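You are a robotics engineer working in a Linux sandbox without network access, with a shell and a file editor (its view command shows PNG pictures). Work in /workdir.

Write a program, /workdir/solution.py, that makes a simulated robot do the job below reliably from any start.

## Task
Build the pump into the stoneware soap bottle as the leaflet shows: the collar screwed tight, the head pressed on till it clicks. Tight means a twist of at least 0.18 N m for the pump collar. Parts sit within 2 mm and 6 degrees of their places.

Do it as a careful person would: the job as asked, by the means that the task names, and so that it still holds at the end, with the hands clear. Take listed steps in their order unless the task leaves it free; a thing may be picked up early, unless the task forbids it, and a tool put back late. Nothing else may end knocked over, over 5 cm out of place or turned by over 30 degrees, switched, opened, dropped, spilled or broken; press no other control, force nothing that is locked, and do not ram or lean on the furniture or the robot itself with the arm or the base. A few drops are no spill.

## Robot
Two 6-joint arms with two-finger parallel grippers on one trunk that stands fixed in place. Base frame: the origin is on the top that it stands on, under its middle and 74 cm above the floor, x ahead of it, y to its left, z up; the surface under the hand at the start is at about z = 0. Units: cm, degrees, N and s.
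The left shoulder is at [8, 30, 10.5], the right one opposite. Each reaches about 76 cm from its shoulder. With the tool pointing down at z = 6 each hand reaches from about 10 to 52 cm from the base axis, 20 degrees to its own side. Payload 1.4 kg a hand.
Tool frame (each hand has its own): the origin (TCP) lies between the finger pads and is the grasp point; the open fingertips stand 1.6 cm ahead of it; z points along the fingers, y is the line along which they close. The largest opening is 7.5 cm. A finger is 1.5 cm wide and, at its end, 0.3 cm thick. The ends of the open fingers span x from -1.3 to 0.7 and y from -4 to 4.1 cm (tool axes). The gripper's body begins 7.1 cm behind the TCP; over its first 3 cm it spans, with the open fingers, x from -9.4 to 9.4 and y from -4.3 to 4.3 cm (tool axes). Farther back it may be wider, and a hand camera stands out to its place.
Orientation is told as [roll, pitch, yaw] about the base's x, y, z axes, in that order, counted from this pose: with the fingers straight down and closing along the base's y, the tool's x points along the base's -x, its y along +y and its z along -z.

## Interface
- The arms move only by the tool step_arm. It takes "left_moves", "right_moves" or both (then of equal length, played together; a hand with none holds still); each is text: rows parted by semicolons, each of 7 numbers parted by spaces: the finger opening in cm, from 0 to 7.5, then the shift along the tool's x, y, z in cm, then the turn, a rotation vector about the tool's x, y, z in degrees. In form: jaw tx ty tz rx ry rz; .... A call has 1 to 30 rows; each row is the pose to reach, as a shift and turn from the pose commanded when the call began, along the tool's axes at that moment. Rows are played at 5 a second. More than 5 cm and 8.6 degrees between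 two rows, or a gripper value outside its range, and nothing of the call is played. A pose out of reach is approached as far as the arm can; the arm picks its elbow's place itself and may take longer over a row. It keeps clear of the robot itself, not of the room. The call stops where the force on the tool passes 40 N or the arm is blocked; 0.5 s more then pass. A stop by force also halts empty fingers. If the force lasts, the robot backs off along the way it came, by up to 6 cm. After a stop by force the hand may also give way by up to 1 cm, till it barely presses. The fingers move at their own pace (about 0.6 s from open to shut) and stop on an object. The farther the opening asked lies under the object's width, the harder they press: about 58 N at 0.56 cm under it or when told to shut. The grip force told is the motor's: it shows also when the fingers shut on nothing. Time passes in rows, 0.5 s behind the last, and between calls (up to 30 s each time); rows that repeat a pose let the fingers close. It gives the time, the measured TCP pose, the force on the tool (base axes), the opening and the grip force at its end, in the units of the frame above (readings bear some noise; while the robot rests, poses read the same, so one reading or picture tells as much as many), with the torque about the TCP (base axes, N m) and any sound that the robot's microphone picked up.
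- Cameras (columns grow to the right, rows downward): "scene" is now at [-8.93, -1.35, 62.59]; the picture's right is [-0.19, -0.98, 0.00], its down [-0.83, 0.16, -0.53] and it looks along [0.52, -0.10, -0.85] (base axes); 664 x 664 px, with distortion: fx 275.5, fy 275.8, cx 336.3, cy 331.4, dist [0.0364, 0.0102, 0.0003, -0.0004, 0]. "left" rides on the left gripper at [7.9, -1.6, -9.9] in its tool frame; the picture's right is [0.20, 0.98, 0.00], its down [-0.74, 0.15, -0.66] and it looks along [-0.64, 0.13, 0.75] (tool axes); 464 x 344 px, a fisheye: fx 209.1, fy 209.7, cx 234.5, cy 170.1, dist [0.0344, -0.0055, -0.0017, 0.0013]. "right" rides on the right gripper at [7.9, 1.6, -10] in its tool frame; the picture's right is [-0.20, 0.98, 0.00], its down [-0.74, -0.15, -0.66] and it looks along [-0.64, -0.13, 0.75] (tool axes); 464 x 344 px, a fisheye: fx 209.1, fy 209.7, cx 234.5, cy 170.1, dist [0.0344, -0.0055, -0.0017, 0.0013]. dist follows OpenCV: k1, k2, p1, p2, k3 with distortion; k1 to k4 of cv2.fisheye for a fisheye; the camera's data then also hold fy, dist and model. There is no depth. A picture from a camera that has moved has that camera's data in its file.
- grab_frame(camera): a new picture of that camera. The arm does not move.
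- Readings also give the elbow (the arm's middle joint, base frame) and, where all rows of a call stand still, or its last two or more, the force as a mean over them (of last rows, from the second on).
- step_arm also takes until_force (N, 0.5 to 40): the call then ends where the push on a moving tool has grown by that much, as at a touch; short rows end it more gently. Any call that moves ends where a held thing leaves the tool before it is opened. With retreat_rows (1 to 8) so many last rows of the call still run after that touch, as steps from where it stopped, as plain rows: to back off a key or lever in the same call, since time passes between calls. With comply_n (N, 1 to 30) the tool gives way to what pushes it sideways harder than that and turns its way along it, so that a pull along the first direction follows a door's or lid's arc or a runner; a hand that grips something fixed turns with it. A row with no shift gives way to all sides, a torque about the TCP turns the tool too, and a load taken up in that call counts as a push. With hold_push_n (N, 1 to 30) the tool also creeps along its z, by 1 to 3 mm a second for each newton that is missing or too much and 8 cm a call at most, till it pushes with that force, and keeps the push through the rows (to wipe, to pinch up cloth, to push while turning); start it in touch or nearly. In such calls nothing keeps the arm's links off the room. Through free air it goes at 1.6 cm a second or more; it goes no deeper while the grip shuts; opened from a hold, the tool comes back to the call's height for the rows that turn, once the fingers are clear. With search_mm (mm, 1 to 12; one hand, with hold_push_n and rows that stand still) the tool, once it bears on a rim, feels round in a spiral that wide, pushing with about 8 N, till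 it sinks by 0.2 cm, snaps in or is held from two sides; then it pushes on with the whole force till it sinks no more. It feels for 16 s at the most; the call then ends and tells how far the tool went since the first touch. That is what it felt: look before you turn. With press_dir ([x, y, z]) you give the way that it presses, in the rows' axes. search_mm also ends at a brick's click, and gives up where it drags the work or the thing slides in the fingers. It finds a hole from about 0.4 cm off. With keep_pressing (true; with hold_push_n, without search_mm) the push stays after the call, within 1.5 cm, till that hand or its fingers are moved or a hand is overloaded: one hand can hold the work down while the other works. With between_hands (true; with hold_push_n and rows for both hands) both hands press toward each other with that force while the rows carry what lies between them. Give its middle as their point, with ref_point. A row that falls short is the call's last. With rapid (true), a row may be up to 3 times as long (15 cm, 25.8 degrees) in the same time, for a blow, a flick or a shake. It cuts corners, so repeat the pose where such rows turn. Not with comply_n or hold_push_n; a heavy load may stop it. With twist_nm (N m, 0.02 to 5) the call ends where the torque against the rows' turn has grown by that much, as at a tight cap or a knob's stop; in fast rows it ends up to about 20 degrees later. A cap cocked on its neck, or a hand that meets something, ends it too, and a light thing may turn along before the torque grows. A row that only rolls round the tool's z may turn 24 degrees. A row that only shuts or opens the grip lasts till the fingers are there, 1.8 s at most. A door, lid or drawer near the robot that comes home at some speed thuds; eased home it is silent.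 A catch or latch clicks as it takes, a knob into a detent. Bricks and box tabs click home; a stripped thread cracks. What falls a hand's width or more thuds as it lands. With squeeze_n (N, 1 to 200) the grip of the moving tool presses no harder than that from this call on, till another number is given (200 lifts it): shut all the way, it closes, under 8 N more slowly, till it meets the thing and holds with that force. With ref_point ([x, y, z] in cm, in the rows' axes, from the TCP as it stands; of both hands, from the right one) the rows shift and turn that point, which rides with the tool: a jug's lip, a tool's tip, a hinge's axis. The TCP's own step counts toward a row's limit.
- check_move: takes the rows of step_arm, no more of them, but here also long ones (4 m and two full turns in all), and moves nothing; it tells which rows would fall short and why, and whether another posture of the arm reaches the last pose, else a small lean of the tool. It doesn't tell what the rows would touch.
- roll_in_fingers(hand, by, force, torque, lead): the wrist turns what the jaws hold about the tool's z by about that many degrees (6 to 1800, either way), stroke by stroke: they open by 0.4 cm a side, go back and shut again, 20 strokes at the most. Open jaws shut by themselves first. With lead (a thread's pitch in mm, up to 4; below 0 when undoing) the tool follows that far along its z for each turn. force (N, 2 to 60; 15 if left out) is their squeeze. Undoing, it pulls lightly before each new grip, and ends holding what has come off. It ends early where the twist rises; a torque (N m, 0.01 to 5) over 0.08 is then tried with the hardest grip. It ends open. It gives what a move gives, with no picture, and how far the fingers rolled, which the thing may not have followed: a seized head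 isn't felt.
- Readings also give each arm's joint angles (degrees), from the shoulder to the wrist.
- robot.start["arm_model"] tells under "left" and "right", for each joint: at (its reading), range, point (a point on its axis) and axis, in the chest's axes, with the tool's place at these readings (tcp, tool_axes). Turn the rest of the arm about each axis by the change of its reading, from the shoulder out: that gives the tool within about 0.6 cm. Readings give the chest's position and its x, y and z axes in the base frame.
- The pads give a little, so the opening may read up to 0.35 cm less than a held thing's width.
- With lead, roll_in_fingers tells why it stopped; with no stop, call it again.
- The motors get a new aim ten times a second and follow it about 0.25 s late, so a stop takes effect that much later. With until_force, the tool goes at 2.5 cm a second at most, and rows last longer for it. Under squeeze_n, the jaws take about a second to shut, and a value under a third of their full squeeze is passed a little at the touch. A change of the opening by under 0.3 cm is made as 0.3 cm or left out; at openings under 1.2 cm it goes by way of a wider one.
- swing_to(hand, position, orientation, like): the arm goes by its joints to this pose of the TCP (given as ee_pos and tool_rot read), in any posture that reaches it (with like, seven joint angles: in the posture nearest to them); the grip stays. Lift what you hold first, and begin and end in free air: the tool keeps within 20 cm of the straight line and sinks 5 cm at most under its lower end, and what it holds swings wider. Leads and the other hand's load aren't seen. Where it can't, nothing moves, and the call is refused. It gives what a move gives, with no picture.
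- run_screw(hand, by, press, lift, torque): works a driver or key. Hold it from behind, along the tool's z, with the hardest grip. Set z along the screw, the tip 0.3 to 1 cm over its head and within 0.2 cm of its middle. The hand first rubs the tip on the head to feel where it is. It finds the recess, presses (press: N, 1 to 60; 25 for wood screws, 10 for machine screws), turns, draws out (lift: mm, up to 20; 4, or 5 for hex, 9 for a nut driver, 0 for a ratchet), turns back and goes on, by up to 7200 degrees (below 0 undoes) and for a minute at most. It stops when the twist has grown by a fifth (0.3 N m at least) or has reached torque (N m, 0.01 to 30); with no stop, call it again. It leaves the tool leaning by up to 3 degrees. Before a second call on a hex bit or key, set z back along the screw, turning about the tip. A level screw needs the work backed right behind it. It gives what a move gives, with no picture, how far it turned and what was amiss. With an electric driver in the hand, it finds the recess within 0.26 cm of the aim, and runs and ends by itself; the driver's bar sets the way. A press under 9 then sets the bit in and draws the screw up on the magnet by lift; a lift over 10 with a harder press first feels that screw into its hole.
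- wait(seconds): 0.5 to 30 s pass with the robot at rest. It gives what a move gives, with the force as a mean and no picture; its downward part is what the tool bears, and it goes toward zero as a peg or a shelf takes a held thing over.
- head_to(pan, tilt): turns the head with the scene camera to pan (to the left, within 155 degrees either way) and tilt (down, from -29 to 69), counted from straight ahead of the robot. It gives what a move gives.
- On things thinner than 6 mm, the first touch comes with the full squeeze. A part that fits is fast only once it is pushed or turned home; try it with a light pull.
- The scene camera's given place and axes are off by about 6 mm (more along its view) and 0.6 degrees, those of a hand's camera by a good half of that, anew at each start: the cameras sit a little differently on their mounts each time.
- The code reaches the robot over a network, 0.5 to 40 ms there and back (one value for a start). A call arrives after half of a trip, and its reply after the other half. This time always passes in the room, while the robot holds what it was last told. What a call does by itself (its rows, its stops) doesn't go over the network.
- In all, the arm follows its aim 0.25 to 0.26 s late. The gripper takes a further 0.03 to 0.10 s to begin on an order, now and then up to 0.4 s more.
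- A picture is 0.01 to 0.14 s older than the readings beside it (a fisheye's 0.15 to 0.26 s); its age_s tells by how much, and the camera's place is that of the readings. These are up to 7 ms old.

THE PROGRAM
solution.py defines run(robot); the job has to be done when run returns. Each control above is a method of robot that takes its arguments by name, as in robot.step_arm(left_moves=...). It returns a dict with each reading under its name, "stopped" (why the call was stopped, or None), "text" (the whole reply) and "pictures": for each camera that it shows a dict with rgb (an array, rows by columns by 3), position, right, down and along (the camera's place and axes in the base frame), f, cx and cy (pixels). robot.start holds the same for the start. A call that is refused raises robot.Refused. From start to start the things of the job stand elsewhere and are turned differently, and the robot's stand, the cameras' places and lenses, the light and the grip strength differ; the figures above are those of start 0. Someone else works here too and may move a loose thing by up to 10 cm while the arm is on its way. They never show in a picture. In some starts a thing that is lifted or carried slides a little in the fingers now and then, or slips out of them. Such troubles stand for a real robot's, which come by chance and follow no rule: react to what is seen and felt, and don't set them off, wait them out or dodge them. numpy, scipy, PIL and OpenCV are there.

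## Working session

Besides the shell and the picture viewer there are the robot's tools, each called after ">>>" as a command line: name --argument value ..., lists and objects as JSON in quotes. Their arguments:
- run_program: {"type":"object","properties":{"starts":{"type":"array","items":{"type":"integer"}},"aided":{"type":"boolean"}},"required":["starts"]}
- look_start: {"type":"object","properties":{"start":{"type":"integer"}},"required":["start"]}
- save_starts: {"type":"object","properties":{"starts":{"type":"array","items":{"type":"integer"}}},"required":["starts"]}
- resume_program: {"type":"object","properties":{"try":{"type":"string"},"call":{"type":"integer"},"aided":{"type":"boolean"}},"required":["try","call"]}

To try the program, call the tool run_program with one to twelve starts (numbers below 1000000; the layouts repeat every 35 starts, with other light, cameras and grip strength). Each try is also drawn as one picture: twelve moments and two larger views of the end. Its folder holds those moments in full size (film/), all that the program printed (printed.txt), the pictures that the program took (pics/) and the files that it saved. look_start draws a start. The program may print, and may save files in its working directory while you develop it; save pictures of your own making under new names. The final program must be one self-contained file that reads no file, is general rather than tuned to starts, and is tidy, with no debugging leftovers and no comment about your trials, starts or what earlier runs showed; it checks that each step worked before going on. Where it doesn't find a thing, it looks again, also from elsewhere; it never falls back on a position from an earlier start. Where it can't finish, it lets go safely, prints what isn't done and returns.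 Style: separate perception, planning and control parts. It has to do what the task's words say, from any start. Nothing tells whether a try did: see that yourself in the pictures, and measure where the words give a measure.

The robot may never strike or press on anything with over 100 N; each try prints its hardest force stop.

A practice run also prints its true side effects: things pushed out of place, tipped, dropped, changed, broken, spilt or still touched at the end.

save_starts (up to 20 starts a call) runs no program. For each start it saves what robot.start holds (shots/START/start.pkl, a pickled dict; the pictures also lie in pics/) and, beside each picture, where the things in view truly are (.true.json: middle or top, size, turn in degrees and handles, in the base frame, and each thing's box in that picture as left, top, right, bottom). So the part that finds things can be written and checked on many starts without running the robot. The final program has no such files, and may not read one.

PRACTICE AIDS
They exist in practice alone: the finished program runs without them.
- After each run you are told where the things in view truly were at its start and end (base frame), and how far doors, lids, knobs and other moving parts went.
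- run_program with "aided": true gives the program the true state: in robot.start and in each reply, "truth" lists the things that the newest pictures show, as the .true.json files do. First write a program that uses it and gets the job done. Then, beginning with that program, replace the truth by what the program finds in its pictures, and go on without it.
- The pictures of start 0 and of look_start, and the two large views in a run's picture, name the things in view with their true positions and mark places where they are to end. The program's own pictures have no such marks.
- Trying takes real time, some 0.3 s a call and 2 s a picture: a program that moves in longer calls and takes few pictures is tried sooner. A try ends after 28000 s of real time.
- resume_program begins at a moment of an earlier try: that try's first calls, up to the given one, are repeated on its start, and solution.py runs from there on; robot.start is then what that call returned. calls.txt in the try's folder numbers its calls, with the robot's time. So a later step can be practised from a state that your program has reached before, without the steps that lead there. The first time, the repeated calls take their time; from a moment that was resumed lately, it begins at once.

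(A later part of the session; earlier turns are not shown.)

```bash
cd /workdir && cat src/36_finder*
```

```text
# ======================================================================================
# PERCEPTION 3: finding loose things by their colour and silhouette
# ======================================================================================

# A colour is a mean and a deviation of (blueness, greenness, log brightness), counted from the board's.
WHITE = (-0.21, 0.03, 0.08), (0.06, 0.02, 0.35)
GREY = (-0.16, 0.01, -0.3), (0.09, 0.025, 0.5)
BLUE = (0.85, 0.1, -0.8), (0.3, 0.06, 0.4)
BRASS = (-1.0, 0.24, -0.5), (0.35, 0.08, 0.55)
BLACK = (-0.2, 0, -1.6), (0.3, 0.05, 0.45)
BOARD_COLOURS = [((0, 0, 0), (0.035, 0.012, 0.15)), ((0.02, 0, -0.4), (0.06, 0.025, 0.35))]
TABLE_COLOURS = [((0, 0, 0), (0.055, 0.015, 0.13)), ((-0.14, 0.03, -0.4), (0.12, 0.03, 0.3))]
TABLE_TONE = np.array([-0.54, 0.08, 0])
BRINK_COLOUR = (-0.2, 0.03, -0.2), (0.2, 0.03, 0.4)

Looks = namedtuple("Looks", "colour cell tilts")  # tilts: how the thing may lie
LOOKS = {BOTTLE: Looks(WHITE, 0.45, [0]), BARREL: Looks(WHITE, 0.2, [87, 180]),
         COLLAR: Looks(BRASS, 0.18, [0, 90, 180]), HEAD: Looks(BRASS, 0.16, [0, 80, 180]),
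         PISTON: Looks(BLUE, 0.13, [0, 94, 180]), GASKET: Looks(BLACK, 0.1, [0]),
         BALL: Looks(GREY, 0.1, [0]), SPRING: Looks(GREY, 0.13, [0, 90])}


def tone(rgb):
    red, green, blue = np.moveaxis(np.log(rgb + 8), -1, 0)
    return np.stack([blue - red, green - (red + blue) / 2, (red + green + blue) / 3], -1)


def likelihood(tones, colour):
    mean, deviation = np.array(colour)
    return (1 + (((tones - mean) / deviation) ** 2).sum(-1) / 8) ** -5.5 / deviation.prod()


def skin(kind, spacing):
    """Points just under a thing's surface, about so far apart."""
    axes = [np.arange(low, high, spacing / 2.5) for low, high in zip(kind.shell.min(0) - 0.1, kind.shell.max(0) + 0.1)]
    points = np.stack(np.meshgrid(*axes), -1).reshape(-1, 3)
    depth = -Thing(kind, np.eye(4)).distance(points)
    points = points[(depth > 0.2 * spacing) & (depth < 0.62 * spacing)]
    return points[np.unique((points / spacing).round(), axis=0, return_index=True)[1]].astype(np.float32)


class Window:
    """A small square of a picture, facing its camera, with each cell's evidence for a kind of thing."""

    def __init__(self, backdrop, kind, middle):
        picture = backdrop.picture
        self.eye, self.cell = picture.eye, LOOKS[kind].cell
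        self.distance = np.linalg.norm(middle - picture.eye)
        self.axes = rot_between(UP, middle - picture.eye)
        self.half = int((1.3 * kind.radius + 1.7) / self.cell)
        steps = np.arange(-self.half, self.half + 1) * self.cell
        points = middle + steps[:, None, None] * self.axes[:, 0] + steps[:, None] * self.axes[:, 1]
        self.evidence = backdrop.evidence(points.reshape(-1, 3), kind)
        self.weight = min(1.0, picture.focal[0] / self.distance / 10) * self.cell ** 2

    def silhouettes(self, points):
        """For each set of points, the cells that they cover."""
        local = (points - self.eye.astype(np.float32)) @ self.axes.astype(np.float32)
        cells = local[..., :2] * (self.distance / self.cell / local[..., 2:]) + (self.half + 0.5)
        cells = np.clip(cells, 0, 2 * self.half).astype(int)
        covered = np.zeros((len(points), len(self.evidence)), np.float32)
        covered[np.arange(len(points))[:, None], cells[..., 0] * (2 * self.half + 1) + cells[..., 1]] = 1
        return covered

    def overlap(self, points):
        """How much of one silhouette has the colour, and how much differs, in it and round it."""
        inside = self.silhouettes(points[None])[0]
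        size = 2 * int(0.7 / self.cell) + 1
        round_it = cv2.dilate(inside.reshape(2 * self.half + 1, -1), np.ones((size, size))).ravel() - inside
        found, missing = np.maximum(self.evidence, 0), np.maximum(-self.evidence, 0)
        return self.weight * np.array([inside @ found, inside @ missing + round_it @ found, inside.sum()])


Match = namedtuple("Match", "score fit pose")


def local_median(values, mask, width):
    """The median of the masked values round each cell of a map; where there are none, the median of all."""
    levels = np.linspace(*np.percentile(values[mask], [0.5, 99.5]), 17)
    step = levels[1] - levels[0] + 1e-6
    above = np.clip((values[..., None] - levels) / step + 0.5, 0, 1).astype(np.float32) - 0.5
    votes = cv2.GaussianBlur(above * mask[..., None], (0, 0), width) + 0.03 * above[mask].mean(0)
    crossing = np.clip(votes[..., :-1] / (votes[..., :-1] - votes[..., 1:] + 1e-9), 0, 1)
    return levels[0] + step * crossing.sum(-1)


class Backdrop:
    """The bare board and table as one picture shows them, under its uneven light."""

    LOW, HIGH, SPACING = np.array([-28.0, -38.0]), np.array([24.0, 38.0]), 0.8

    def __init__(self, room, picture, fallback):
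        self.room, self.picture = room, picture
        self.points = self.grid(room, self.SPACING, 0)
        self.tones = tone(picture.sample(picture.project(self.points)))
        self.usual = [np.median(self.tones[mask], 0) if mask.sum() > 100 or fallback is None else fallback.usual[i]
                      for i, mask in enumerate(self._bare())]
        gain = np.clip(TABLE_TONE[0] / (self.usual[1] - self.usual[0])[0], 0.7, 1.6)
        self.gain, self.lights = np.array([gain, gain, 1]), {}

    @classmethod
    def grid(cls, room, spacing, height):
        """Points so high over the board and the table round it."""
        axes = [np.arange(low, high, spacing) for low, high in zip(cls.LOW, cls.HIGH)]
        points = apply(room.board.pose, np.stack(np.meshgrid(*axes, [0], indexing="ij"), -1)[:, :, 0])
        points[..., 2] = room.floor(points) + height
        return points

    def behind(self, points, skip=None):
        """What lies behind points in the picture: is it board, is it table, is it known at all, and where."""
        room, eye, back = self.room, self.picture.eye, inverse(self.room.board.pose)
        rays = points - eye
        hits = [eye + rays * ((z - eye[2]) / np.minimum(rays[:, 2:], -1e-3)) for z in (BOARD_TOP, 0)]
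        top, foot = ((np.abs(apply(back, hit)[:, :2]) - BOARD_HALF).max(1) for hit in hits)
        pixel = np.linalg.norm(rays, axis=1) / self.picture.focal[0]
        hit = np.where(top[:, None] < 0, *hits)
        known = self.picture.sees(points, margin=0.015) & (apply(inverse(room.leaflet), hit)[:, 0] < -pixel)
        known &= (np.hypot(hit[:, 0], hit[:, 1]) > 7.5) & (hit[:, 0] > 0) & (np.abs(hit[:, 1]) < 48)
        known &= (hit[:, 0] > 11) | (np.abs(hit[:, 1]) < 18.5)
        for thing in room.obstacles():
            if thing.kind is not skip and not isinstance(thing.carrier, Arm):
                known[known] = ~thing.hides(eye, hit[known], 0.1 + np.median(pixel))
        return top < -0.3 - pixel, np.minimum(top, foot) > 0.15 + pixel, known, apply(back, hit)[:, :2]

    def _bare(self):
        """The cells of the grid that show the board, and those that show the table."""
        *surfaces, known, _ = self.behind(self.points.reshape(-1, 3))
        known &= np.linalg.norm(self.points - self.picture.eye, axis=-1).ravel() < 2.3 * self.picture.eye[2]
        return [(known & surface).reshape(self.points.shape[:2]) for surface in surfaces]

    def light(self, places, width):
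        """How board and table differ from their usual tone within about width of these places."""
        if width not in self.lights:
            self.lights[width] = [
                np.stack([local_median(self.tones[..., k] - usual[k], mask, width / self.SPACING) for k in range(3)], -1)
                if mask.sum() > 100 else 0 * self.tones for mask, usual in zip(self._bare(), self.usual)]
        cells = np.clip((places - self.LOW) / self.SPACING, 0, np.array(self.tones.shape[:2]) - 1).round().astype(int)
        return [light[cells[:, 0], cells[:, 1]] * self.gain for light in self.lights[width]]

    def tones_at(self, points):
        return (tone(self.picture.sample(self.picture.project(points))) - self.usual[0]) * self.gain

    def evidence(self, points, kind):
        """For each point: 1 where the picture has a kind's colour, -1 where it shows bare board or table, else 0."""
        tones, table = self.tones_at(points), (self.usual[1] - self.usual[0]) * self.gain
        on_board, on_table, known, places = self.behind(points, kind)
        lights = self.light(places, 2 + kind.radius * (0.6 if kind is BOTTLE else 0.25))
        bare = sum(there * (likelihood(tones - usual - light, lit) + 0.1 * likelihood(tones - usual, lit)
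                            + 0.2 * likelihood(tones - usual - light / 2, shaded))
                   for there, usual, light, (lit, shaded)
                   in zip((~on_table, ~on_board), (0, table), lights, (BOARD_COLOURS, TABLE_COLOURS)))
        brink = 20 * likelihood(tones, BRINK_COLOUR) * ~(on_board | on_table)
        light = np.where(on_table[:, None], lights[1], lights[0])
        own = (likelihood(tones, LOOKS[kind].colour) + likelihood(tones - light, LOOKS[kind].colour)) / 2
        against = 0.5 if kind is SPRING else 1
        return (known * (own / against - bare * against - 0.15) / (own / against + bare + brink + 0.5)).astype(np.float32)


Match = namedtuple("Match", "score fit pose")


class Finder:
    """Finds out where the loose things are and how they lie."""

    def __init__(self, eyes):
        self.eyes, self.room = eyes, eyes.room
        self.skins = {kind: skin(kind, looks.cell * 1.15) for kind, looks in LOOKS.items()}
        self.latest = {}
        self.random = np.random.default_rng(0)

    def backdrop(self, picture):
        if picture.backdrop is None:
            fallback = self.latest.get(picture.camera, self.latest.get("scene"))
            picture.backdrop = self.latest[picture.camera] = Backdrop(self.room, picture, fallback)
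        return picture.backdrop

    def find_leaflet(self, picture):
        """The line where the leaflet stands on the table, behind the board."""
        x, y = np.meshgrid(np.arange(15.5, 30, 0.15), np.arange(-16, 16.1, 1.0))
        tones = self.backdrop(picture).tones_at(apply(self.room.board.pose, np.stack([x, y, 0 * x], -1)))
        paper = likelihood(tones, GREY) > likelihood(tones - TABLE_TONE, TABLE_COLOURS[0])
        lines = [(foot, turn, x - foot + y * np.tan(turn * RAD))
                 for foot in np.arange(16.5, 27, 0.15) for turn in np.arange(-12, 12.1, 1.0)]
        foot, turn, _ = max(lines, key=lambda line: ((paper - 0.5) * np.sign(line[2]) * (np.abs(line[2]) < 1.2)).sum())
        self.room.leaflet = self.room.board.pose @ pose([foot - 0.4, 0, 0], rot_z(turn) @ rot_y(20))

    def _resting(self, kind, turns, places):
        """A thing so turned, with its centre over these places, lowered on to what is under it:
        its skins, its origins, and by how far its weight misses its support."""
        centre = self.skins[kind].mean(0)
        points = (self.skins[kind] - centre) @ turns.transpose(0, 2, 1).astype(np.float32)
        points[..., :2] += places[:, None].astype(np.float32)
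        gaps = points[..., 2] - self.room.floor(points).astype(np.float32)
        lift = 0.25 * LOOKS[kind].cell - gaps.min(1)
        points[..., 2] += lift[:, None]
        ways = np.array([rot_z(turn)[:2, 0] for turn in range(0, 360, 45)], np.float32)
        props = (points - points.mean(1, keepdims=True))[..., :2] @ ways.T - 5 * np.maximum(gaps + lift[:, None] - 0.15, 0)[..., None]
        return points, np.column_stack([places, lift]) - turns @ centre, np.maximum(-props.max(1).min(1), 0)

    def matches(self, kind, place, pictures):
        """The ways in which a thing could lie near a place, by how well they fill its colour in the pictures."""
        middle = np.r_[place[:2], self.room.floor(place) + (5 if kind is BOTTLE else 1)]
        windows = [Window(self.backdrop(picture), kind, middle) for picture in pictures]
        tilts, seeds = LOOKS[kind].tilts, []
        for tilt, yaw, spin in itertools.product(tilts, range(0, 360, 30), (90, 270)):
            lying = 0 < tilt < 180
            if kind is HEAD and (lying or spin == 90) or spin == 90 and (lying or yaw < 60):
                seeds.append((0, rot_z(yaw) @ rot_y(tilt) @ rot_z(spin), middle[:2]))
        for scatter, keep in ((1, 24), (0.8, 14), (0.6, 10), (0.5, 7), (0.35, 5), (0.25, 4), (0.15, 4), (0.1, 4)):
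            noise = self.random.normal(size=(len(seeds), max(14, 100 // len(seeds)), 5)) * scatter
            noise *= self.random.uniform(size=noise.shape) < 0.7
            noise[:, 0] = 0
            twists = noise[..., :3].reshape(-1, 3) * [1, 1, 1.3] * (len(tilts) > 1) * min(14, 35 / kind.radius)
            turns = Rotation.from_rotvec(twists, degrees=True).as_matrix() @ np.repeat([s[1] for s in seeds], noise.shape[1], 0)
            places = np.repeat([s[2] for s in seeds], noise.shape[1], 0) + noise[..., 3:].reshape(-1, 2) * (0.5 + kind.radius / 8)
            points, origins, toppling = self._resting(kind, turns, places)
            scores = sum(window.silhouettes(points) @ window.evidence * window.weight for window in windows)
            scores = (scores - np.abs(scores) * 0.25 * np.tanh(2 * toppling)).reshape(noise.shape[:2])
            best = scores.argmax(1) + np.arange(len(seeds)) * noise.shape[1]
            best = best[np.argsort(-scores.max(1))][:keep]
            seeds = [(scores.flat[i], turns[i], places[i]) for i in best]
        return [Match(scores.flat[i], self._fit(windows, points[i]), pose(origins[i], turns[i])) for i in best]

    @staticmethod
    def _fit(windows, points):
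        found, wrong, whole = sum(window.overlap(points) for window in windows)
        return found / (found + wrong + 0.15 * whole)

    def _places(self, kind, pictures, count=3):
        """The likeliest places for a thing, each with the pictures that show it best."""
        spacing = 0.8 if kind is BOTTLE else 0.35
        points = Backdrop.grid(self.room, spacing, {BOTTLE: 4.5, GASKET: 0.2}.get(kind, 0.8))
        total, weights = np.zeros((2, *points.shape[:2]))
        shares = []
        for picture in pictures:
            evidence = self.backdrop(picture).evidence(points.reshape(-1, 3), kind).reshape(total.shape)
            sharp = picture.focal[0] * picture.eye[2] / ((points - picture.eye) ** 2).sum(-1)
            total += evidence * sharp
            weights += np.abs(evidence) * sharp
            shares.append(cv2.blur(np.abs(evidence) * sharp, (7, 7)))
        mean = np.maximum(total / (weights + 1.5), 0).astype(np.float32)
        mean = cv2.GaussianBlur(mean, (0, 0), min(kind.radius / 2.2, 2.2 if kind is BOTTLE else 1.5) / spacing)
        for _ in range(count):
            peak = np.unravel_index(mean.argmax(), mean.shape)
            if mean[peak] < 0.03:
                return
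            best = np.argsort([-share[peak] for share in shares])[:3]
            yield points[peak], [pictures[i] for i in best if shares[i][peak] > 0.5]
            mean[np.linalg.norm((points - points[peak])[..., :2], axis=-1) < max(2, kind.radius)] = 0

    def find(self, kind, pictures):
        """Looks for a thing all over these pictures; tells whether it was found."""
        best = Match(0, 0, None)
        rival = {COLLAR: HEAD, HEAD: COLLAR}.get(kind)
        for place, views in self._places(kind, pictures):
            match = self.matches(kind, place, views)[0] if views else best
            if match.fit > max(0.33, best.fit):
                if rival is None or rival.name in self.room.things or self.matches(rival, place, views)[0].score < match.score:
                    best = match
            if best.fit > 0.6:
                break
        note("found", kind.name, best)
        if best.pose is not None:
            self.room.things.setdefault(kind.name, Thing(kind, best.pose)).pose = best.pose
        return best.pose is not None

    def _skin(self, thing):
        return apply(thing.pose, self.skins[thing.kind]).astype(np.float32)

    def fill(self, thing, pictures):
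        """How much of a thing's silhouette has its colour, and how much of it was seen at all."""
        points = self._skin(thing)
        windows = [Window(self.backdrop(picture), thing.kind, points.mean(0)) for picture in pictures]
        evidence = np.concatenate([window.evidence[window.silhouettes(points[None])[0] > 0] for window in windows])
        return np.maximum(evidence, 0).sum() / (np.abs(evidence).sum() + 1), np.abs(evidence).mean()

    def is_there(self, thing, picture):
        fill, seen = self.fill(thing, [picture])
        note("fill", thing.kind.name, fill, seen)
        return fill > 0.4 or seen < 0.25

    def _hover(self, kind, at):
        """How far a thing would be over the board or the table."""
        shell = apply(at, kind.shell)
        return (shell[:, 2] - self.room.floor(shell)).min()

    def is_perched(self, thing):
        return self._hover(thing.kind, thing.pose) > 0.6

    def _ground(self, thing):
        """Has a thing rest on what is under it, squarely if it nearly stands; sets its covariance for a fit."""
        middle = apply(thing.pose, thing.kind.middle)
        square = turned(thing.pose, rot_between(thing.axis, UP * np.sign(thing.axis[2])), middle)
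        square = shifted(square, -UP * self._hover(thing.kind, square))
        foot = apply(square, thing.kind.shell)
        foot = foot[foot[:, 2] < foot[:, 2].min() + 0.05]
        if abs(thing.axis[2]) > np.cos(7 * RAD) and np.mean(foot[:, 2] - self.room.floor(foot) < 0.06) > 0.6:
            thing.pose, thing.cov = square, spread([0.15, 0.15, 0.03], [0.7, 0.7, 5])
        else:
            thing.pose = shifted(thing.pose, -UP * self._hover(thing.kind, thing.pose))
            lever = np.hstack([np.eye(6, 3), twists_about(np.eye(3), middle[None], thing.position)])
            thing.cov = lever @ spread([0.15, 0.15, 0.08], min(6, 14 / thing.kind.radius)) @ lever.T

    def _rivals(self, kind, matches):
        """The good matches that are truly different ways to lie."""
        rivals = []
        for match in matches:
            alike = [np.abs(match.pose[:3, 2] @ other.pose[:3, 2]) if kind in (SPRING, GASKET) else
                     min((match.pose * other.pose)[:3, :3].sum(0)[[0, 2] if kind is HEAD else [2]]) for other in rivals]
            if match.score >= 0.88 * matches[0].score and max(alike, default=0) < 0.9 and not (kind is BALL and rivals):
                rivals.append(match)
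        return rivals

    def confirm(self, thing, pictures):
        """Finds out from close pictures how exactly a thing lies. Tells whether that is beyond
        doubt; None if the thing is not there."""
        if self.is_perched(thing):
            thing.cov = spread([0.15, 0.15, 0.04], 1.5)
            return thing.carrier is not None or self.refine(thing, pictures[-1]) or None
        matches = self.matches(thing.kind, self._skin(thing).mean(0), pictures)
        if matches[0].fit < 0.3:
            return None
        tried = []
        for match in self._rivals(thing.kind, matches):
            trial, views = Thing(thing.kind, match.pose), [copy.copy(picture) for picture in pictures]
            for reaches in ((5, 3, 2), (3, 2))[:2 * (thing.kind is not BALL)]:
                self._ground(trial)
                fit([trial], views, reaches, self.room.obstacles([thing]))
            tried.append((3 * match.score / matches[0].score + trial.support, trial))
            note("rival", thing.kind.name, match, trial)
        tried.sort(key=lambda pair: -pair[0])
        thing.pose = tried[0][1].pose
        self._ground(thing)
        standing = abs(thing.axis[2]) > 0.999
        if thing.kind is not BALL:
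            self.eyes.measure([thing], pictures, (3, 2, 2))
        clear = len(tried) == 1 or tried[0][0] > tried[1][0] + 0.2 / len(pictures)
        return clear and (standing or len(pictures) > 1)

    def refine(self, thing, picture):
        """A last look at a thing whose pose is known well; tells whether it is still there."""
        if thing.kind is not BALL:
            thing.cov = thing.cov + spread(0.04, 0.3)
            self.eyes.measure([thing], [picture], (4, 3, 2))
        return self.is_there(thing, picture)

    def bottle_has_moved(self):
        """Looks at the bottle with the scene camera, and follows it if someone has moved it."""
        bottle, picture = self.room.things["bottle"], self.eyes.look("scene")
        before, (fill, seen) = bottle.pose, self.fill(bottle, [picture])
        if seen > 0.15 and fill < 0.85 and self.find(BOTTLE, [picture]):
            if np.linalg.norm(bottle.position - before[:3, 3]) > 1.2 and self.fill(bottle, [picture])[0] > fill + 0.1:
                return True
        bottle.pose = before
        return False
```

```bash
cd /workdir && cat src/40_planning* src/42_survey* src/44_grasps*
```

```text
# ======================================================================================
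# PLANNING 1: what is in the way, routes round it, and places to look from
# ======================================================================================


class Room:
    """All that is known to stand on the table."""

    FLOOR_ALLOWANCE = 0.3  # the fingers may come this much nearer to what things rest on

    def __init__(self, board):
        self.board = board
        self.fixtures = [Thing(kind, board.pose @ pose([*at, BOARD_TOP]), spread(0, 0)) for kind, at in FIXTURES]
        self.things = {}
        self.built, self.steadied = ["bottle"], None
        self.leaflet = board.pose @ pose([17.5, 0, 0], rot_y(20))

    def obstacles(self, skip=()):
        return [thing for thing in (*self.fixtures, *self.things.values()) if thing not in skip]

    def floor(self, points):
        """Height of the board or the table under these points."""
        return BOARD_TOP * (np.abs(apply(inverse(self.board.pose), points)[..., :2]) < BOARD_HALF).all(-1)

    def clearance(self, spheres, skip=()):
        centres, radii = spheres[:, :3], spheres[:, 3]
        gaps = np.minimum(centres[:, 2], self.board.distance(centres)) + self.FLOOR_ALLOWANCE
        gaps = np.minimum(gaps, -apply(inverse(self.leaflet), centres)[:, 0])
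        gaps = np.minimum(gaps, np.hypot(centres[:, 0], centres[:, 1]) - 5.5)
        gaps = np.minimum(gaps, np.maximum(47 - np.abs(centres[:, 1]), centres[:, 2] - 28))
        foot = np.hypot(centres[:, 0] - 6, np.abs(centres[:, 1]) - 30)
        gaps = np.minimum(gaps, np.maximum(foot - 7.5, centres[:, 2] - 15))
        least = (gaps - radii).min()
        for thing in self.obstacles(skip):
            middle = apply(thing.pose, thing.kind.middle)
            near = np.linalg.norm(centres - middle, axis=1) - radii - thing.kind.radius < min(least, 4)
            if near.any():
                least = min(least, (thing.distance(centres[near]) - radii[near]).min())
        return min(least, 4)


def spheres_apart(a, b):
    return (cdist(a[:, :3], b[:, :3]) - a[:, 3:] - b[:, 3]).min()


class Planner:
    """Finds postures and routes. Joint angles here are true ones, not readings."""

    def __init__(self, room, arms):
        self.room, self.arms = room, arms
        self.random = np.random.default_rng(0)

    def margin(self, hand, q):
        """Degrees to the nearest end of a joint's range."""
        return -99.0 if q is None else joint_margin(q - self.arms[hand].calibration.values[12:18])

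    def joints(self, hand, tool, margin=2.0):
        q = backward(hand, inverse(self.arms[hand].base) @ tool)
        return q if self.margin(hand, q) >= margin else None

    def clearance(self, hand, q, gap=None, skip=(), others=None, loaded=True):
        """The least distance of an arm from anything; others are figures in place of the other arm."""
        arm = self.arms[hand]
        figure = arm.figure(q, gap, loaded)
        least = min(self.room.clearance(figure.spheres, (arm.held, *skip)),
                    spheres_apart(figure.spheres[:-len(figure.links)], figure.upper_arm[:-1]))
        for other in [self.arms[OTHER[hand]].standing] if others is None else others:
            if least > 0:
                least = min(least, spheres_apart(figure.spheres, np.vstack([other.spheres, other.upper_arm])) - 0.8)
        return least

    def crowding(self, hand, q):
        """A cost for coming near anything with more than the fingertips."""
        arm = self.arms[hand]
        spheres = Figure(hand, arm.base, q, 3).spheres
        return max(0, 1.8 - self.room.clearance(spheres[spheres[:, 3] > 0.7], [arm.held]))

    def route(self, hand, goal, need=2.0):
        """Joint angles to pass on the way to goal, or None. Near its ends a route may be as tight as they are."""
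        start = self.arms[hand].angles

        def lowest(q):
            spheres = self.arms[hand].figure(q).spheres
            return (spheres[:, 2] - spheres[:, 3]).min()

        ends = np.array([start, goal])
        tight = np.array([min(self.clearance(hand, end), need) - 0.25 for end in ends])
        low = np.array([lowest(end) - 0.5 for end in ends])

        def roomy(q):
            away = sweep(q - ends)
            return (lowest(q) >= min(3.2 * need, *(low + 0.12 * away))
                    and self.clearance(hand, q) >= min(need, *(tight + 0.06 * away)))

        def open_way(a, b):
            shares = np.linspace(0, 1, int(sweep(b - a) / 2.0) + 3)[1:-1]
            return all(roomy(a + share * (b - a)) for share in self.random.permutation(shares))

        if open_way(start, goal):
            return [goal]
        trees = [[start]], [[goal]]
        for attempt in range(400):
            share = np.clip(self.random.uniform(-0.3, 1.3), 0, 1)
            scatter = self.random.uniform(0.2, 1) * min(28, 7 + attempt / 5)
            via = start + (goal - start) * share + scatter * (self.random.normal(size=6) - [0, 0.8, 0.8, 0, 0, 0])
            if self.margin(hand, via) < 3 or not roomy(via):
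                continue
            ways = []
            for tree in trees:
                near = [tree[0], *sorted(tree[1:], key=lambda way: np.abs(way[-1] - via).sum())[:2]]
                way = next((way + [via] for way in near if open_way(way[-1], via)), None)
                if way:
                    tree.append(way)
                    ways.append(way)
            if len(ways) == 2:
                return ways[0][1:] + ways[1][-2::-1]
        return None

    def _posture_looking(self, hand, eye, target):
        """A random posture with the camera at eye and the target in the free part of its picture."""
        mount = self.arms[hand].calibration.mount
        ray = mount[:3, :3] @ rot_y(self.random.uniform(-28, 28)) @ rot_x(self.random.uniform(8, 28)) @ UP
        sight = unit(target - eye)
        turn = rot(sight * self.random.uniform(-180, 180)) @ rot_between(ray, sight)
        return self.joints(hand, pose(eye - turn @ mount[:3, 3], turn), 4)

    def lookouts(self, hand, target, distances, elevations, need=1.5, count=25, tries=1500, avoid=None):
        """Up to count postures, each with its camera's place, that look at a target. They keep
        clear of the other arm: as it stands, or else in all the figures given."""
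        found = []
        for _ in range(tries):
            way = rot_z(self.random.uniform(-180, 180)) @ rot_y(-self.random.uniform(*elevations))
            eye = target + way[:, 0] * self.random.uniform(*distances)
            q = self._posture_looking(hand, eye, target)
            if q is not None and q[2] > -48 and self.clearance(hand, q, others=avoid) >= need:
                found.append((q, eye))
                if len(found) == count:
                    break
        return found

    def view(self, hand, q, points, screens=()):
        """Which points the camera of a hand in this posture would show."""
        figure = self.arms[hand].figure(q)
        camera = figure.tool @ self.arms[hand].calibration.mount
        rays = unit(apply(inverse(camera), points))
        seen = (np.abs(rays[:, 1]) < 0.66) & (rays[:, 2] > 0.55)
        for screen in (figure, *screens):
            seen &= ~screen.hides(camera[:3, 3], points)
        return seen

    def post(self, hand, mouth, tall, figures):
        """A posture from which a hand watches, from the side, how the other one (in these figures)
        brings a part that tall to the mouth; or None."""
        worker = self.arms[OTHER[hand]]
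        ring = mouth + np.array([rot_z(turn)[:, 0] * 0.9 + UP * z for turn in range(0, 360, 45)
                                 for z in (-0.5, 0, 0.6, 0.6 * tall)])
        own = unit(((figures[-1].tool @ worker.calibration.mount)[:3, 3] - mouth) * [1, 1, 0])

        def worth(spot):
            q, eye = spot
            sight = unit(eye - mouth)
            return ((0.2 + abs(np.cross(own, sight)[2])) * (1 - sight[2] ** 2) / max(11, np.linalg.norm(eye - mouth))
                    * self.view(hand, q, ring, figures[-1:]).mean() ** 3 / (1 + sweep(q - self.arms[hand].angles) / 400))

        spots = self.lookouts(hand, mouth + UP * tall / 4, (9 + tall / 2, 15 + tall / 2), (10, 45), 2.2, 30, 2500, figures)
        spots += self.lookouts(hand, mouth + UP * tall / 4, (15, 26), (10, 60), 2.2, 31 - len(spots), 1500, figures)
        return max(spots, key=worth)[0] if spots else None

    def rest(self, hand):
        return self.joints(hand, pose([27, 31 * SIDE[hand], 19], tool_axes(-12 * SIDE[hand], 22)), -10)


def survey_postures(planner, hand, count):
    """Postures from which a hand's camera shows its side of the table from several directions."""
    room, arm = planner.room, planner.arms[hand]
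    grid = np.stack(np.meshgrid(np.arange(-22, 18, 3.0), SIDE[hand] * np.arange(-8, 29, 3.0), [1.5]), -1)
    spots = apply(room.board.pose, grid.reshape(-1, 3))
    options = []
    for _ in range(10):
        for spot in planner.random.permutation(spots)[:14]:
            for q, eye in planner.lookouts(hand, spot, (19, 28), (45, 85), need=3.5, count=1, tries=25):
                figure = arm.figure(q, 1.0)
                if figure.tool[2, 3] < 9:
                    continue
                rays = (spots - eye) @ (figure.tool @ arm.calibration.mount)[:3, :3]
                seen = (np.abs(unit(rays)[:, 1]) < 0.66) & (unit(rays)[:, 2] > 0.55) & ~figure.hides(eye, spots)
                for thing in room.obstacles():
                    seen &= ~thing.hides(eye, spots + UP)
                options.append((q, seen * np.minimum(1, (eye[2] * 24 / (rays ** 2).sum(1))), unit(eye - spots)))
        if len(options) > 70:
            break
    chosen, covered = [], np.zeros(len(spots))

    def gain(option):
        novelty = np.min([np.ones(len(spots))] + [np.maximum(np.linalg.norm(option[2] - old[2], axis=1) / 0.5,
                                                             old[1] == 0) for old in chosen], axis=0)
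        return option[1] * novelty

    while options and len(chosen) < count:
        best = options.pop(int(np.argmax([gain(option) @ np.exp(-covered) for option in options])))
        covered += gain(best)
        chosen.append(best)
    order = [arm.angles]
    while chosen:
        order.append(chosen.pop(int(np.argmin([np.abs(option[0] - order[-1]).max() for option in chosen])))[0])
    return order[1:]


# ======================================================================================
# PLANNING 2: the steps of the leaflet, and how to take hold of each part for them
# ======================================================================================

PAD = np.array([0.05, 0, 1.0])  # the middle of a fingertip
PAD_CORNERS = np.array([[0.65, 0, 1.6], [-0.55, 0, 1.6]])


def backed(tool, distance):
    return tool @ pose([0, 0, -distance])


class Pinch:
    """A grip across a part at some height on it. The fingers come from its top (or from its
    bottom) and reach past that height by `overhang`."""

    def __init__(self, height, width, overhang, squeeze, from_below=False):
        self.point, self.width, self.overhang, self.squeeze = UP * height, width, overhang, squeeze
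        self.frame = pose(self.point, rot_x(180 * from_below))

    def hold(self, spin, lean):
        """The tool's pose in the part's frame."""
        axes = tool_axes(spin, lean)
        down = -axes[2]
        pad = PAD + UP * max(0, 0.6 - 0.36 * self.width)
        pad = pad + down * (((PAD_CORNERS - pad) @ down).max() - self.overhang)
        return self.frame @ pose(-axes @ pad, axes)


class Step:
    """A part's way into the bottle. Heights are those of its origin over the bottle's foot.

    pinches: the grips for putting it in, the best first; spare: a grip that leaves room for those.
    guide: the thing that it is lined up with. gates: where it is lined up on the way down, as
    (height, point of the part to centre, tolerance). rim: where it meets a tight opening, if any."""

    def __init__(self, kind, pinches, spare, guide, gates, rim, release, seat):
        self.kind, self.name, self.pinches, self.pinch, self.spare = kind, kind.name, pinches, pinches[0], spare
        self.guide, self.gates, self.rim, self.release, self.seat = guide, gates, rim, release, seat


HOVER = 0.5  # a part is lined up this far over a tight opening
STEPS = [
    Step(GASKET, [Pinch(0.14, 2.92, 0.38, 3), Pinch(0.14, 2.92, 0.07, 4)], Pinch(0.14, 2.92, 0.38, 3, True), "bottle",
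         [(11.7, 0, 0.3), (10.76, 0, 0.08)], None, 10.76, 10.43),
    Step(BARREL, [Pinch(9.85, 2.9, 0.55, 15)], Pinch(7.2, 2.14, 0.8, 15, True), "bottle",
         [(12.3, 0, 0.4), (5.5, 5.5, 0.15), (3.8, 6.6, 0.15)], None, 2.2, 1.0),
    Step(BALL, [Pinch(0, 1.2, 0.4, 6)], Pinch(0, 1.2, 0.3, 6, True), "barrel",
         [(13.5, 0, 0.4), (12.5, 0, 0.2)], None, 12.5, 7.6),
    Step(SPRING, [Pinch(1.7, 1.45, 0.55, 4)], Pinch(0.45, 1.45, 0.5, 4, True), "barrel",
         [(13.2, 0, 0.35)], (11.79, 0, 0.07), 11.0, 8.3),
    Step(PISTON, [Pinch(3.0, 0.98, 0.8, 10)], Pinch(0.45, 1.49, 0.5, 10, True), "barrel",
         [(13.2, 0, 0.35)], (11.79, 0, 0.06), 10.75, 10.45),
    Step(COLLAR, [Pinch(1.6, 3.76, 0.85, 20)], Pinch(0.6, 3.76, 0.6, 20, True), "piston",
         [(15.3, 0, 0.35), (13.0, 2.3, 0.3)], (11.75, 2.3, 0.06), 10.7, 10.14),
    Step(HEAD, [Pinch(1.6, 2.56, 0.6, 20)], Pinch(0.42, 1.7, 0.45, 20, True), "piston",
         [(15.4, 0, 0.3)], (14.0, 0, 0.06), 13.0, 13.0)]
COLLAR_TIGHT, THREAD_PITCH = 9.22, 0.3
BODY_PINCH = Pinch(6, 5.8, 0.6, 28)

Way = namedtuple("Way", "cost hand pinch hold opening rise")
Handover = namedtuple("Handover", "cost pinch hold place")
Strokes = namedtuple("Strokes", "cost hand lean spin angle")


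class Grasps:
    """Chooses hand, direction and lean of a grip so that both ends of a carry are within reach."""

    SPINS, LEANS = np.arange(0, 360, 15), np.arange(-120, 121, 7.5)

    def __init__(self, planner):
        self.planner, self.room, self.arms = planner, planner.room, planner.arms

    def strain(self, hand, tools, gap, skip=(), need=0.35):
        """How awkward the worst of these poses is; infinite if one can't be taken."""
        postures = [self.planner.joints(hand, tool, 3) for tool in tools]
        if any(q is None for q in postures):
            return np.inf
        worst = 0
        for q in postures:
            room = self.planner.clearance(hand, q, gap, skip, others=(), loaded=False)
            if room < need:
                return np.inf
            worst = max(worst, max(0, 12 - self.planner.margin(hand, q)) / 6 + max(0, -42 - q[2]) / 8
                        + 4 * max(0, need + 0.35 - room) + self.planner.crowding(hand, q))
        return worst

    @staticmethod
    def fits(hand, kind, pinch, hold):
        """Whether the fingers can shut on a part without meeting it anywhere else."""
        part = Thing(kind, inverse(hold))
        return apply(part.pose, pinch.point)[2] < 1.55 and all((part.distance(spheres[:, :3]) - spheres[:, 3]).min() > least for spheres, least in
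                   ((gripper_spheres(hand, pinch.width), -0.06), (gripper_spheres(hand, pinch.width + 1.2), 0.25)))

    def taking(self, hand, thing, pinch, hold, cost=0):
        """The way to take a part with this hold, or None."""
        tool = thing.pose @ hold
        if tool[2, 2] > -0.4 or self.planner.joints(hand, tool, 3) is None or not self.fits(hand, thing.kind, pinch, hold):
            return None
        top = apply(thing.pose, thing.kind.shell)[:, 2].max()
        rise = max(2.2, top - apply(tool, PAD_CORNERS)[:, 2].min() + 1.2)
        cost += abs(tool[2, 1]) * 4 + angle_between(tool[:3, 2], -UP) / 90
        for spare, narrow in ((1.3, 0), (0.8, 1.0)):
            opening = pinch.width + spare
            spheres = gripper_spheres(hand, opening)
            if (thing.distance(apply(shifted(tool, UP * 0.25 * rise), spheres[:, :3])) - spheres[:, 3]).min() < 0.1:
                continue
            strain = self.strain(hand, [shifted(tool, UP * rise * share) for share in (0, 0.4, 1)], opening, [thing])
            if strain < np.inf:
                return Way(cost + strain + narrow, hand, pinch, hold, opening, rise)
        return None

    def fitting(self, hand, step, hold):
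        """The least strain of bringing a part held thus into the bottle, and the part's turn for it."""
        foot = self.room.things["bottle"].position
        heights = step.release + 0.7, step.gates[0][0] + 1.5
        return min((self.strain(hand, [pose(foot + UP * z, rot_z(spin)) @ hold for z in heights],
                                step.pinch.width + 1, [self.room.things[step.name]]), spin)
                   for spin in self.SPINS - heading(-hold[:3, 1]) + 90)

    def _fittings(self, hand, step, pinch):
        return {lean: self.fitting(hand, step, pinch.hold(0, lean))[0] if abs(lean) <= 90 else np.inf
                for lean in self.LEANS}

    def way(self, step, thing):
        """The best way to take a loose part: straight into the bottle if it can, else by a handover."""
        best = None
        for pinch in step.pinches:
            for hand in SIDE:
                for (lean, strain), spin in itertools.product(self._fittings(hand, step, pinch).items(), self.SPINS):
                    way = strain < np.inf and self.taking(hand, thing, pinch, pinch.hold(spin, lean), strain)
                    if way and (best is None or way.cost < best.cost):
                        best = way
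            if best and best.cost < 5.5:
                return best
        spares = [self.taking(hand, thing, pinch, pinch.hold(spin, lean), 3 if pinch is step.spare else 6)
                  for hand, pinch, lean, spin in itertools.product(SIDE, (step.spare, *step.pinches), self.LEANS, self.SPINS)]
        for way in sorted(filter(None, spares), key=lambda way: way.cost)[:12]:
            if best and best.cost < way.cost:
                break
            plan = self.handover(step, way.hand, way.pinch, way.hold)
            if plan and (best is None or way.cost + plan.cost < best.cost):
                best = way._replace(cost=way.cost + plan.cost)
                if plan.cost < 2.5:
                    break
        return best

    def handover(self, step, giver, grip, hold):
        """How the other hand can take a part over in the air, with the other of its two pinches; or None."""
        taker, pinch = OTHER[giver], step.pinch if grip is step.spare else step.spare
        fittings = dict.fromkeys(self.LEANS, 0) if pinch is step.spare else self._fittings(taker, step, pinch)

        def gripper(hand, tool, gap):
            spheres = gripper_spheres(hand, gap)
            return np.column_stack([apply(tool, spheres[:, :3]), 1.25 * spheres[:, 3]])

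        giving, options = np.vstack([gripper(giver, hold, grip.width + gap) for gap in (0, 0.8)]), []
        for lean, spin in itertools.product(self.LEANS, self.SPINS):
            new = pinch.hold(spin, lean)
            if fittings[lean] < np.inf and self.fits(taker, step.kind, pinch, new):
                apart = min(spheres_apart(giving, gripper(taker, new, pinch.width + gap)) for gap in (0, 1.2))
                if apart > 0.15:
                    options.append((fittings[lean] + 6 * max(0, 0.55 - apart), new))
        options, best, random = sorted(options, key=lambda option: option[0])[:40], None, self.planner.random
        held = [self.room.things[step.name]]
        for _ in range(2500 if options else 0):
            axes = tool_axes(random.uniform(0, 360), random.uniform(0, 100)) @ rot_z(random.uniform(0, 360))
            tool = pose(random.uniform([20, -14, 10], [40, 14, 24]), axes)
            if self.planner.joints(giver, tool, 8) is None:
                continue
            place, giving = tool @ inverse(hold), None
            for cost, new in (options[i] for i in random.permutation(len(options))[:12]):
                cost += tool[2, 3] / 25
                if best and cost > best.cost or self.planner.joints(taker, place @ new, 8) is None:
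                    continue
                giving = self.strain(giver, [tool, backed(tool, 4)], grip.width, held, 3) if giving is None else giving
                cost += giving + self.strain(taker, [place @ new, backed(place @ new, 4)], pinch.width + 1, held, 3)
                if cost < (best.cost if best else np.inf) and self._arms_apart({giver: tool, taker: place @ new}):
                    best = Handover(cost, pinch, new, place)
            if best and best.cost < options[0][0] + 0.9:
                break
        return best

    def _arms_apart(self, tools):
        a, b = (self.arms[hand].figure(self.planner.joints(hand, tool)) for hand, tool in tools.items())
        return min(spheres_apart(a.links, b.spheres), spheres_apart(b.links, a.spheres)) > 2.5

    def setting_down(self, hand, thing):
        """The tool's pose that has a held part on a free spot of the board, upright if it can stand."""
        random, best = self.planner.random, (np.inf, None)
        for attempt in range(600):
            lie = rot_y(90) @ rot_z(random.uniform(0, 360)) if thing.kind is BARREL or attempt > 300 else np.eye(3)
            at = pose(apply(self.room.board.pose, random.uniform(-1, 1, 3) * [9, 15, 0]), rot_z(random.uniform(0, 360)) @ lie)
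            tool = at @ inverse(thing.seat)
            points = np.vstack([apply(at, thing.kind.shell), apply(tool, PAD_CORNERS)])
            lift = UP * (BOARD_TOP + 0.1 - points[:, 2].min())
            if min(other.distance(points + lift).min() for other in self.room.obstacles([thing])) > 3:
                cost = self.strain(hand, [shifted(tool, lift + UP * z) for z in (0, 4)], self.arms[hand].gap + 1, [thing], 0.3)
                best = min(best, (cost, shifted(tool, lift)), key=lambda option: option[0])
            if best[0] < 1.5 + attempt / 60:
                break
        return best[1]

    def _collar_grips(self, hand, step, lean):
        """For each direction from which a hand can grip the collar: the strain and the joint angles."""
        collar, table = self.room.things[step.name], {}
        for spin in self.SPINS:
            tool = pose(collar.position) @ step.pinch.hold(spin, lean)
            low = shifted(tool, UP * (COLLAR_TIGHT - apply(inverse(self.room.things["bottle"].pose), collar.position)[2]))
            strain = self.strain(hand, [low, backed(tool, 4)], step.pinch.width + 1.3, need=0.3)
            if strain < np.inf:
                table[spin] = strain, self.planner.joints(hand, tool, -5)
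        return table

    def _strokes(self, hand, step, lean, longest):
        table = self._collar_grips(hand, step, lean)
        for spin, (worst, here) in table.items():
            for angle in range(15, longest + 1, 15):
                strain, there = table.get((spin - angle) % 360, (np.inf, here + 99))
                if np.abs(there - here).max() > 40:
                    break
                worst, here = max(worst, strain), there
                yield Strokes(worst + 2 * longest / angle, hand, lean, spin, angle)

    def spinning(self, step):
        """The best way to run the collar down from above, in long strokes; or None."""
        plans = [plan for hand in SIDE for lean in self.LEANS[abs(self.LEANS) < 50]
                 for plan in self._strokes(hand, step, lean, 120)]
        return min(plans, key=lambda plan: plan.cost + abs(plan.lean) / 15, default=None)

    def tightening(self, step):
        """Short strokes for one hand, and the pose in which the other holds the bottle against them; or None."""
        foot, collar = self.room.things["bottle"].position, self.room.things[step.name].position
        best = np.inf, None
        for hand, holder in OTHER.items():
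            holds = []
            for height, lean, spin in itertools.product((5.5, 7.0), np.arange(-85, 86, 10), self.SPINS):
                axes = tool_axes(spin, lean)
                tool = pose(foot + UP * height - axes @ PAD, axes)
                strain = self.strain(holder, [tool, backed(tool, 5)], 7.5, need=0.45)
                if strain < np.inf:
                    spheres = self.arms[holder].figure(self.planner.joints(holder, tool), 7.0).spheres
                    holds.append((strain, tool, spheres[spheres[:, 3] > 0.3]))
            holds.sort(key=lambda hold: hold[0])
            plans = [plan for lean in np.arange(-80, 81, 10) for plan in self._strokes(hand, step, lean, 30)]
            for plan in sorted(plans):
                if not holds or plan.cost + holds[0][0] > best[0]:
                    break
                tools = [pose(collar) @ step.pinch.hold(plan.spin - turn, plan.lean) for turn in (0, plan.angle)]
                swept = np.vstack([self.arms[hand].figure(self.planner.joints(hand, tool, -5), 5).spheres
                                   for tool in (*tools, *[backed(tool, 4) for tool in tools])])
                for strain, tool, spheres in holds:
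                    if plan.cost + strain > best[0]:
                        break
                    apart = spheres_apart(swept, spheres)
                    cost = plan.cost + strain + 2 * max(0, 2.2 - apart)
                    if apart > 1.2 and cost < best[0]:
                        best = cost, (plan, tool)
        return best[1]
```

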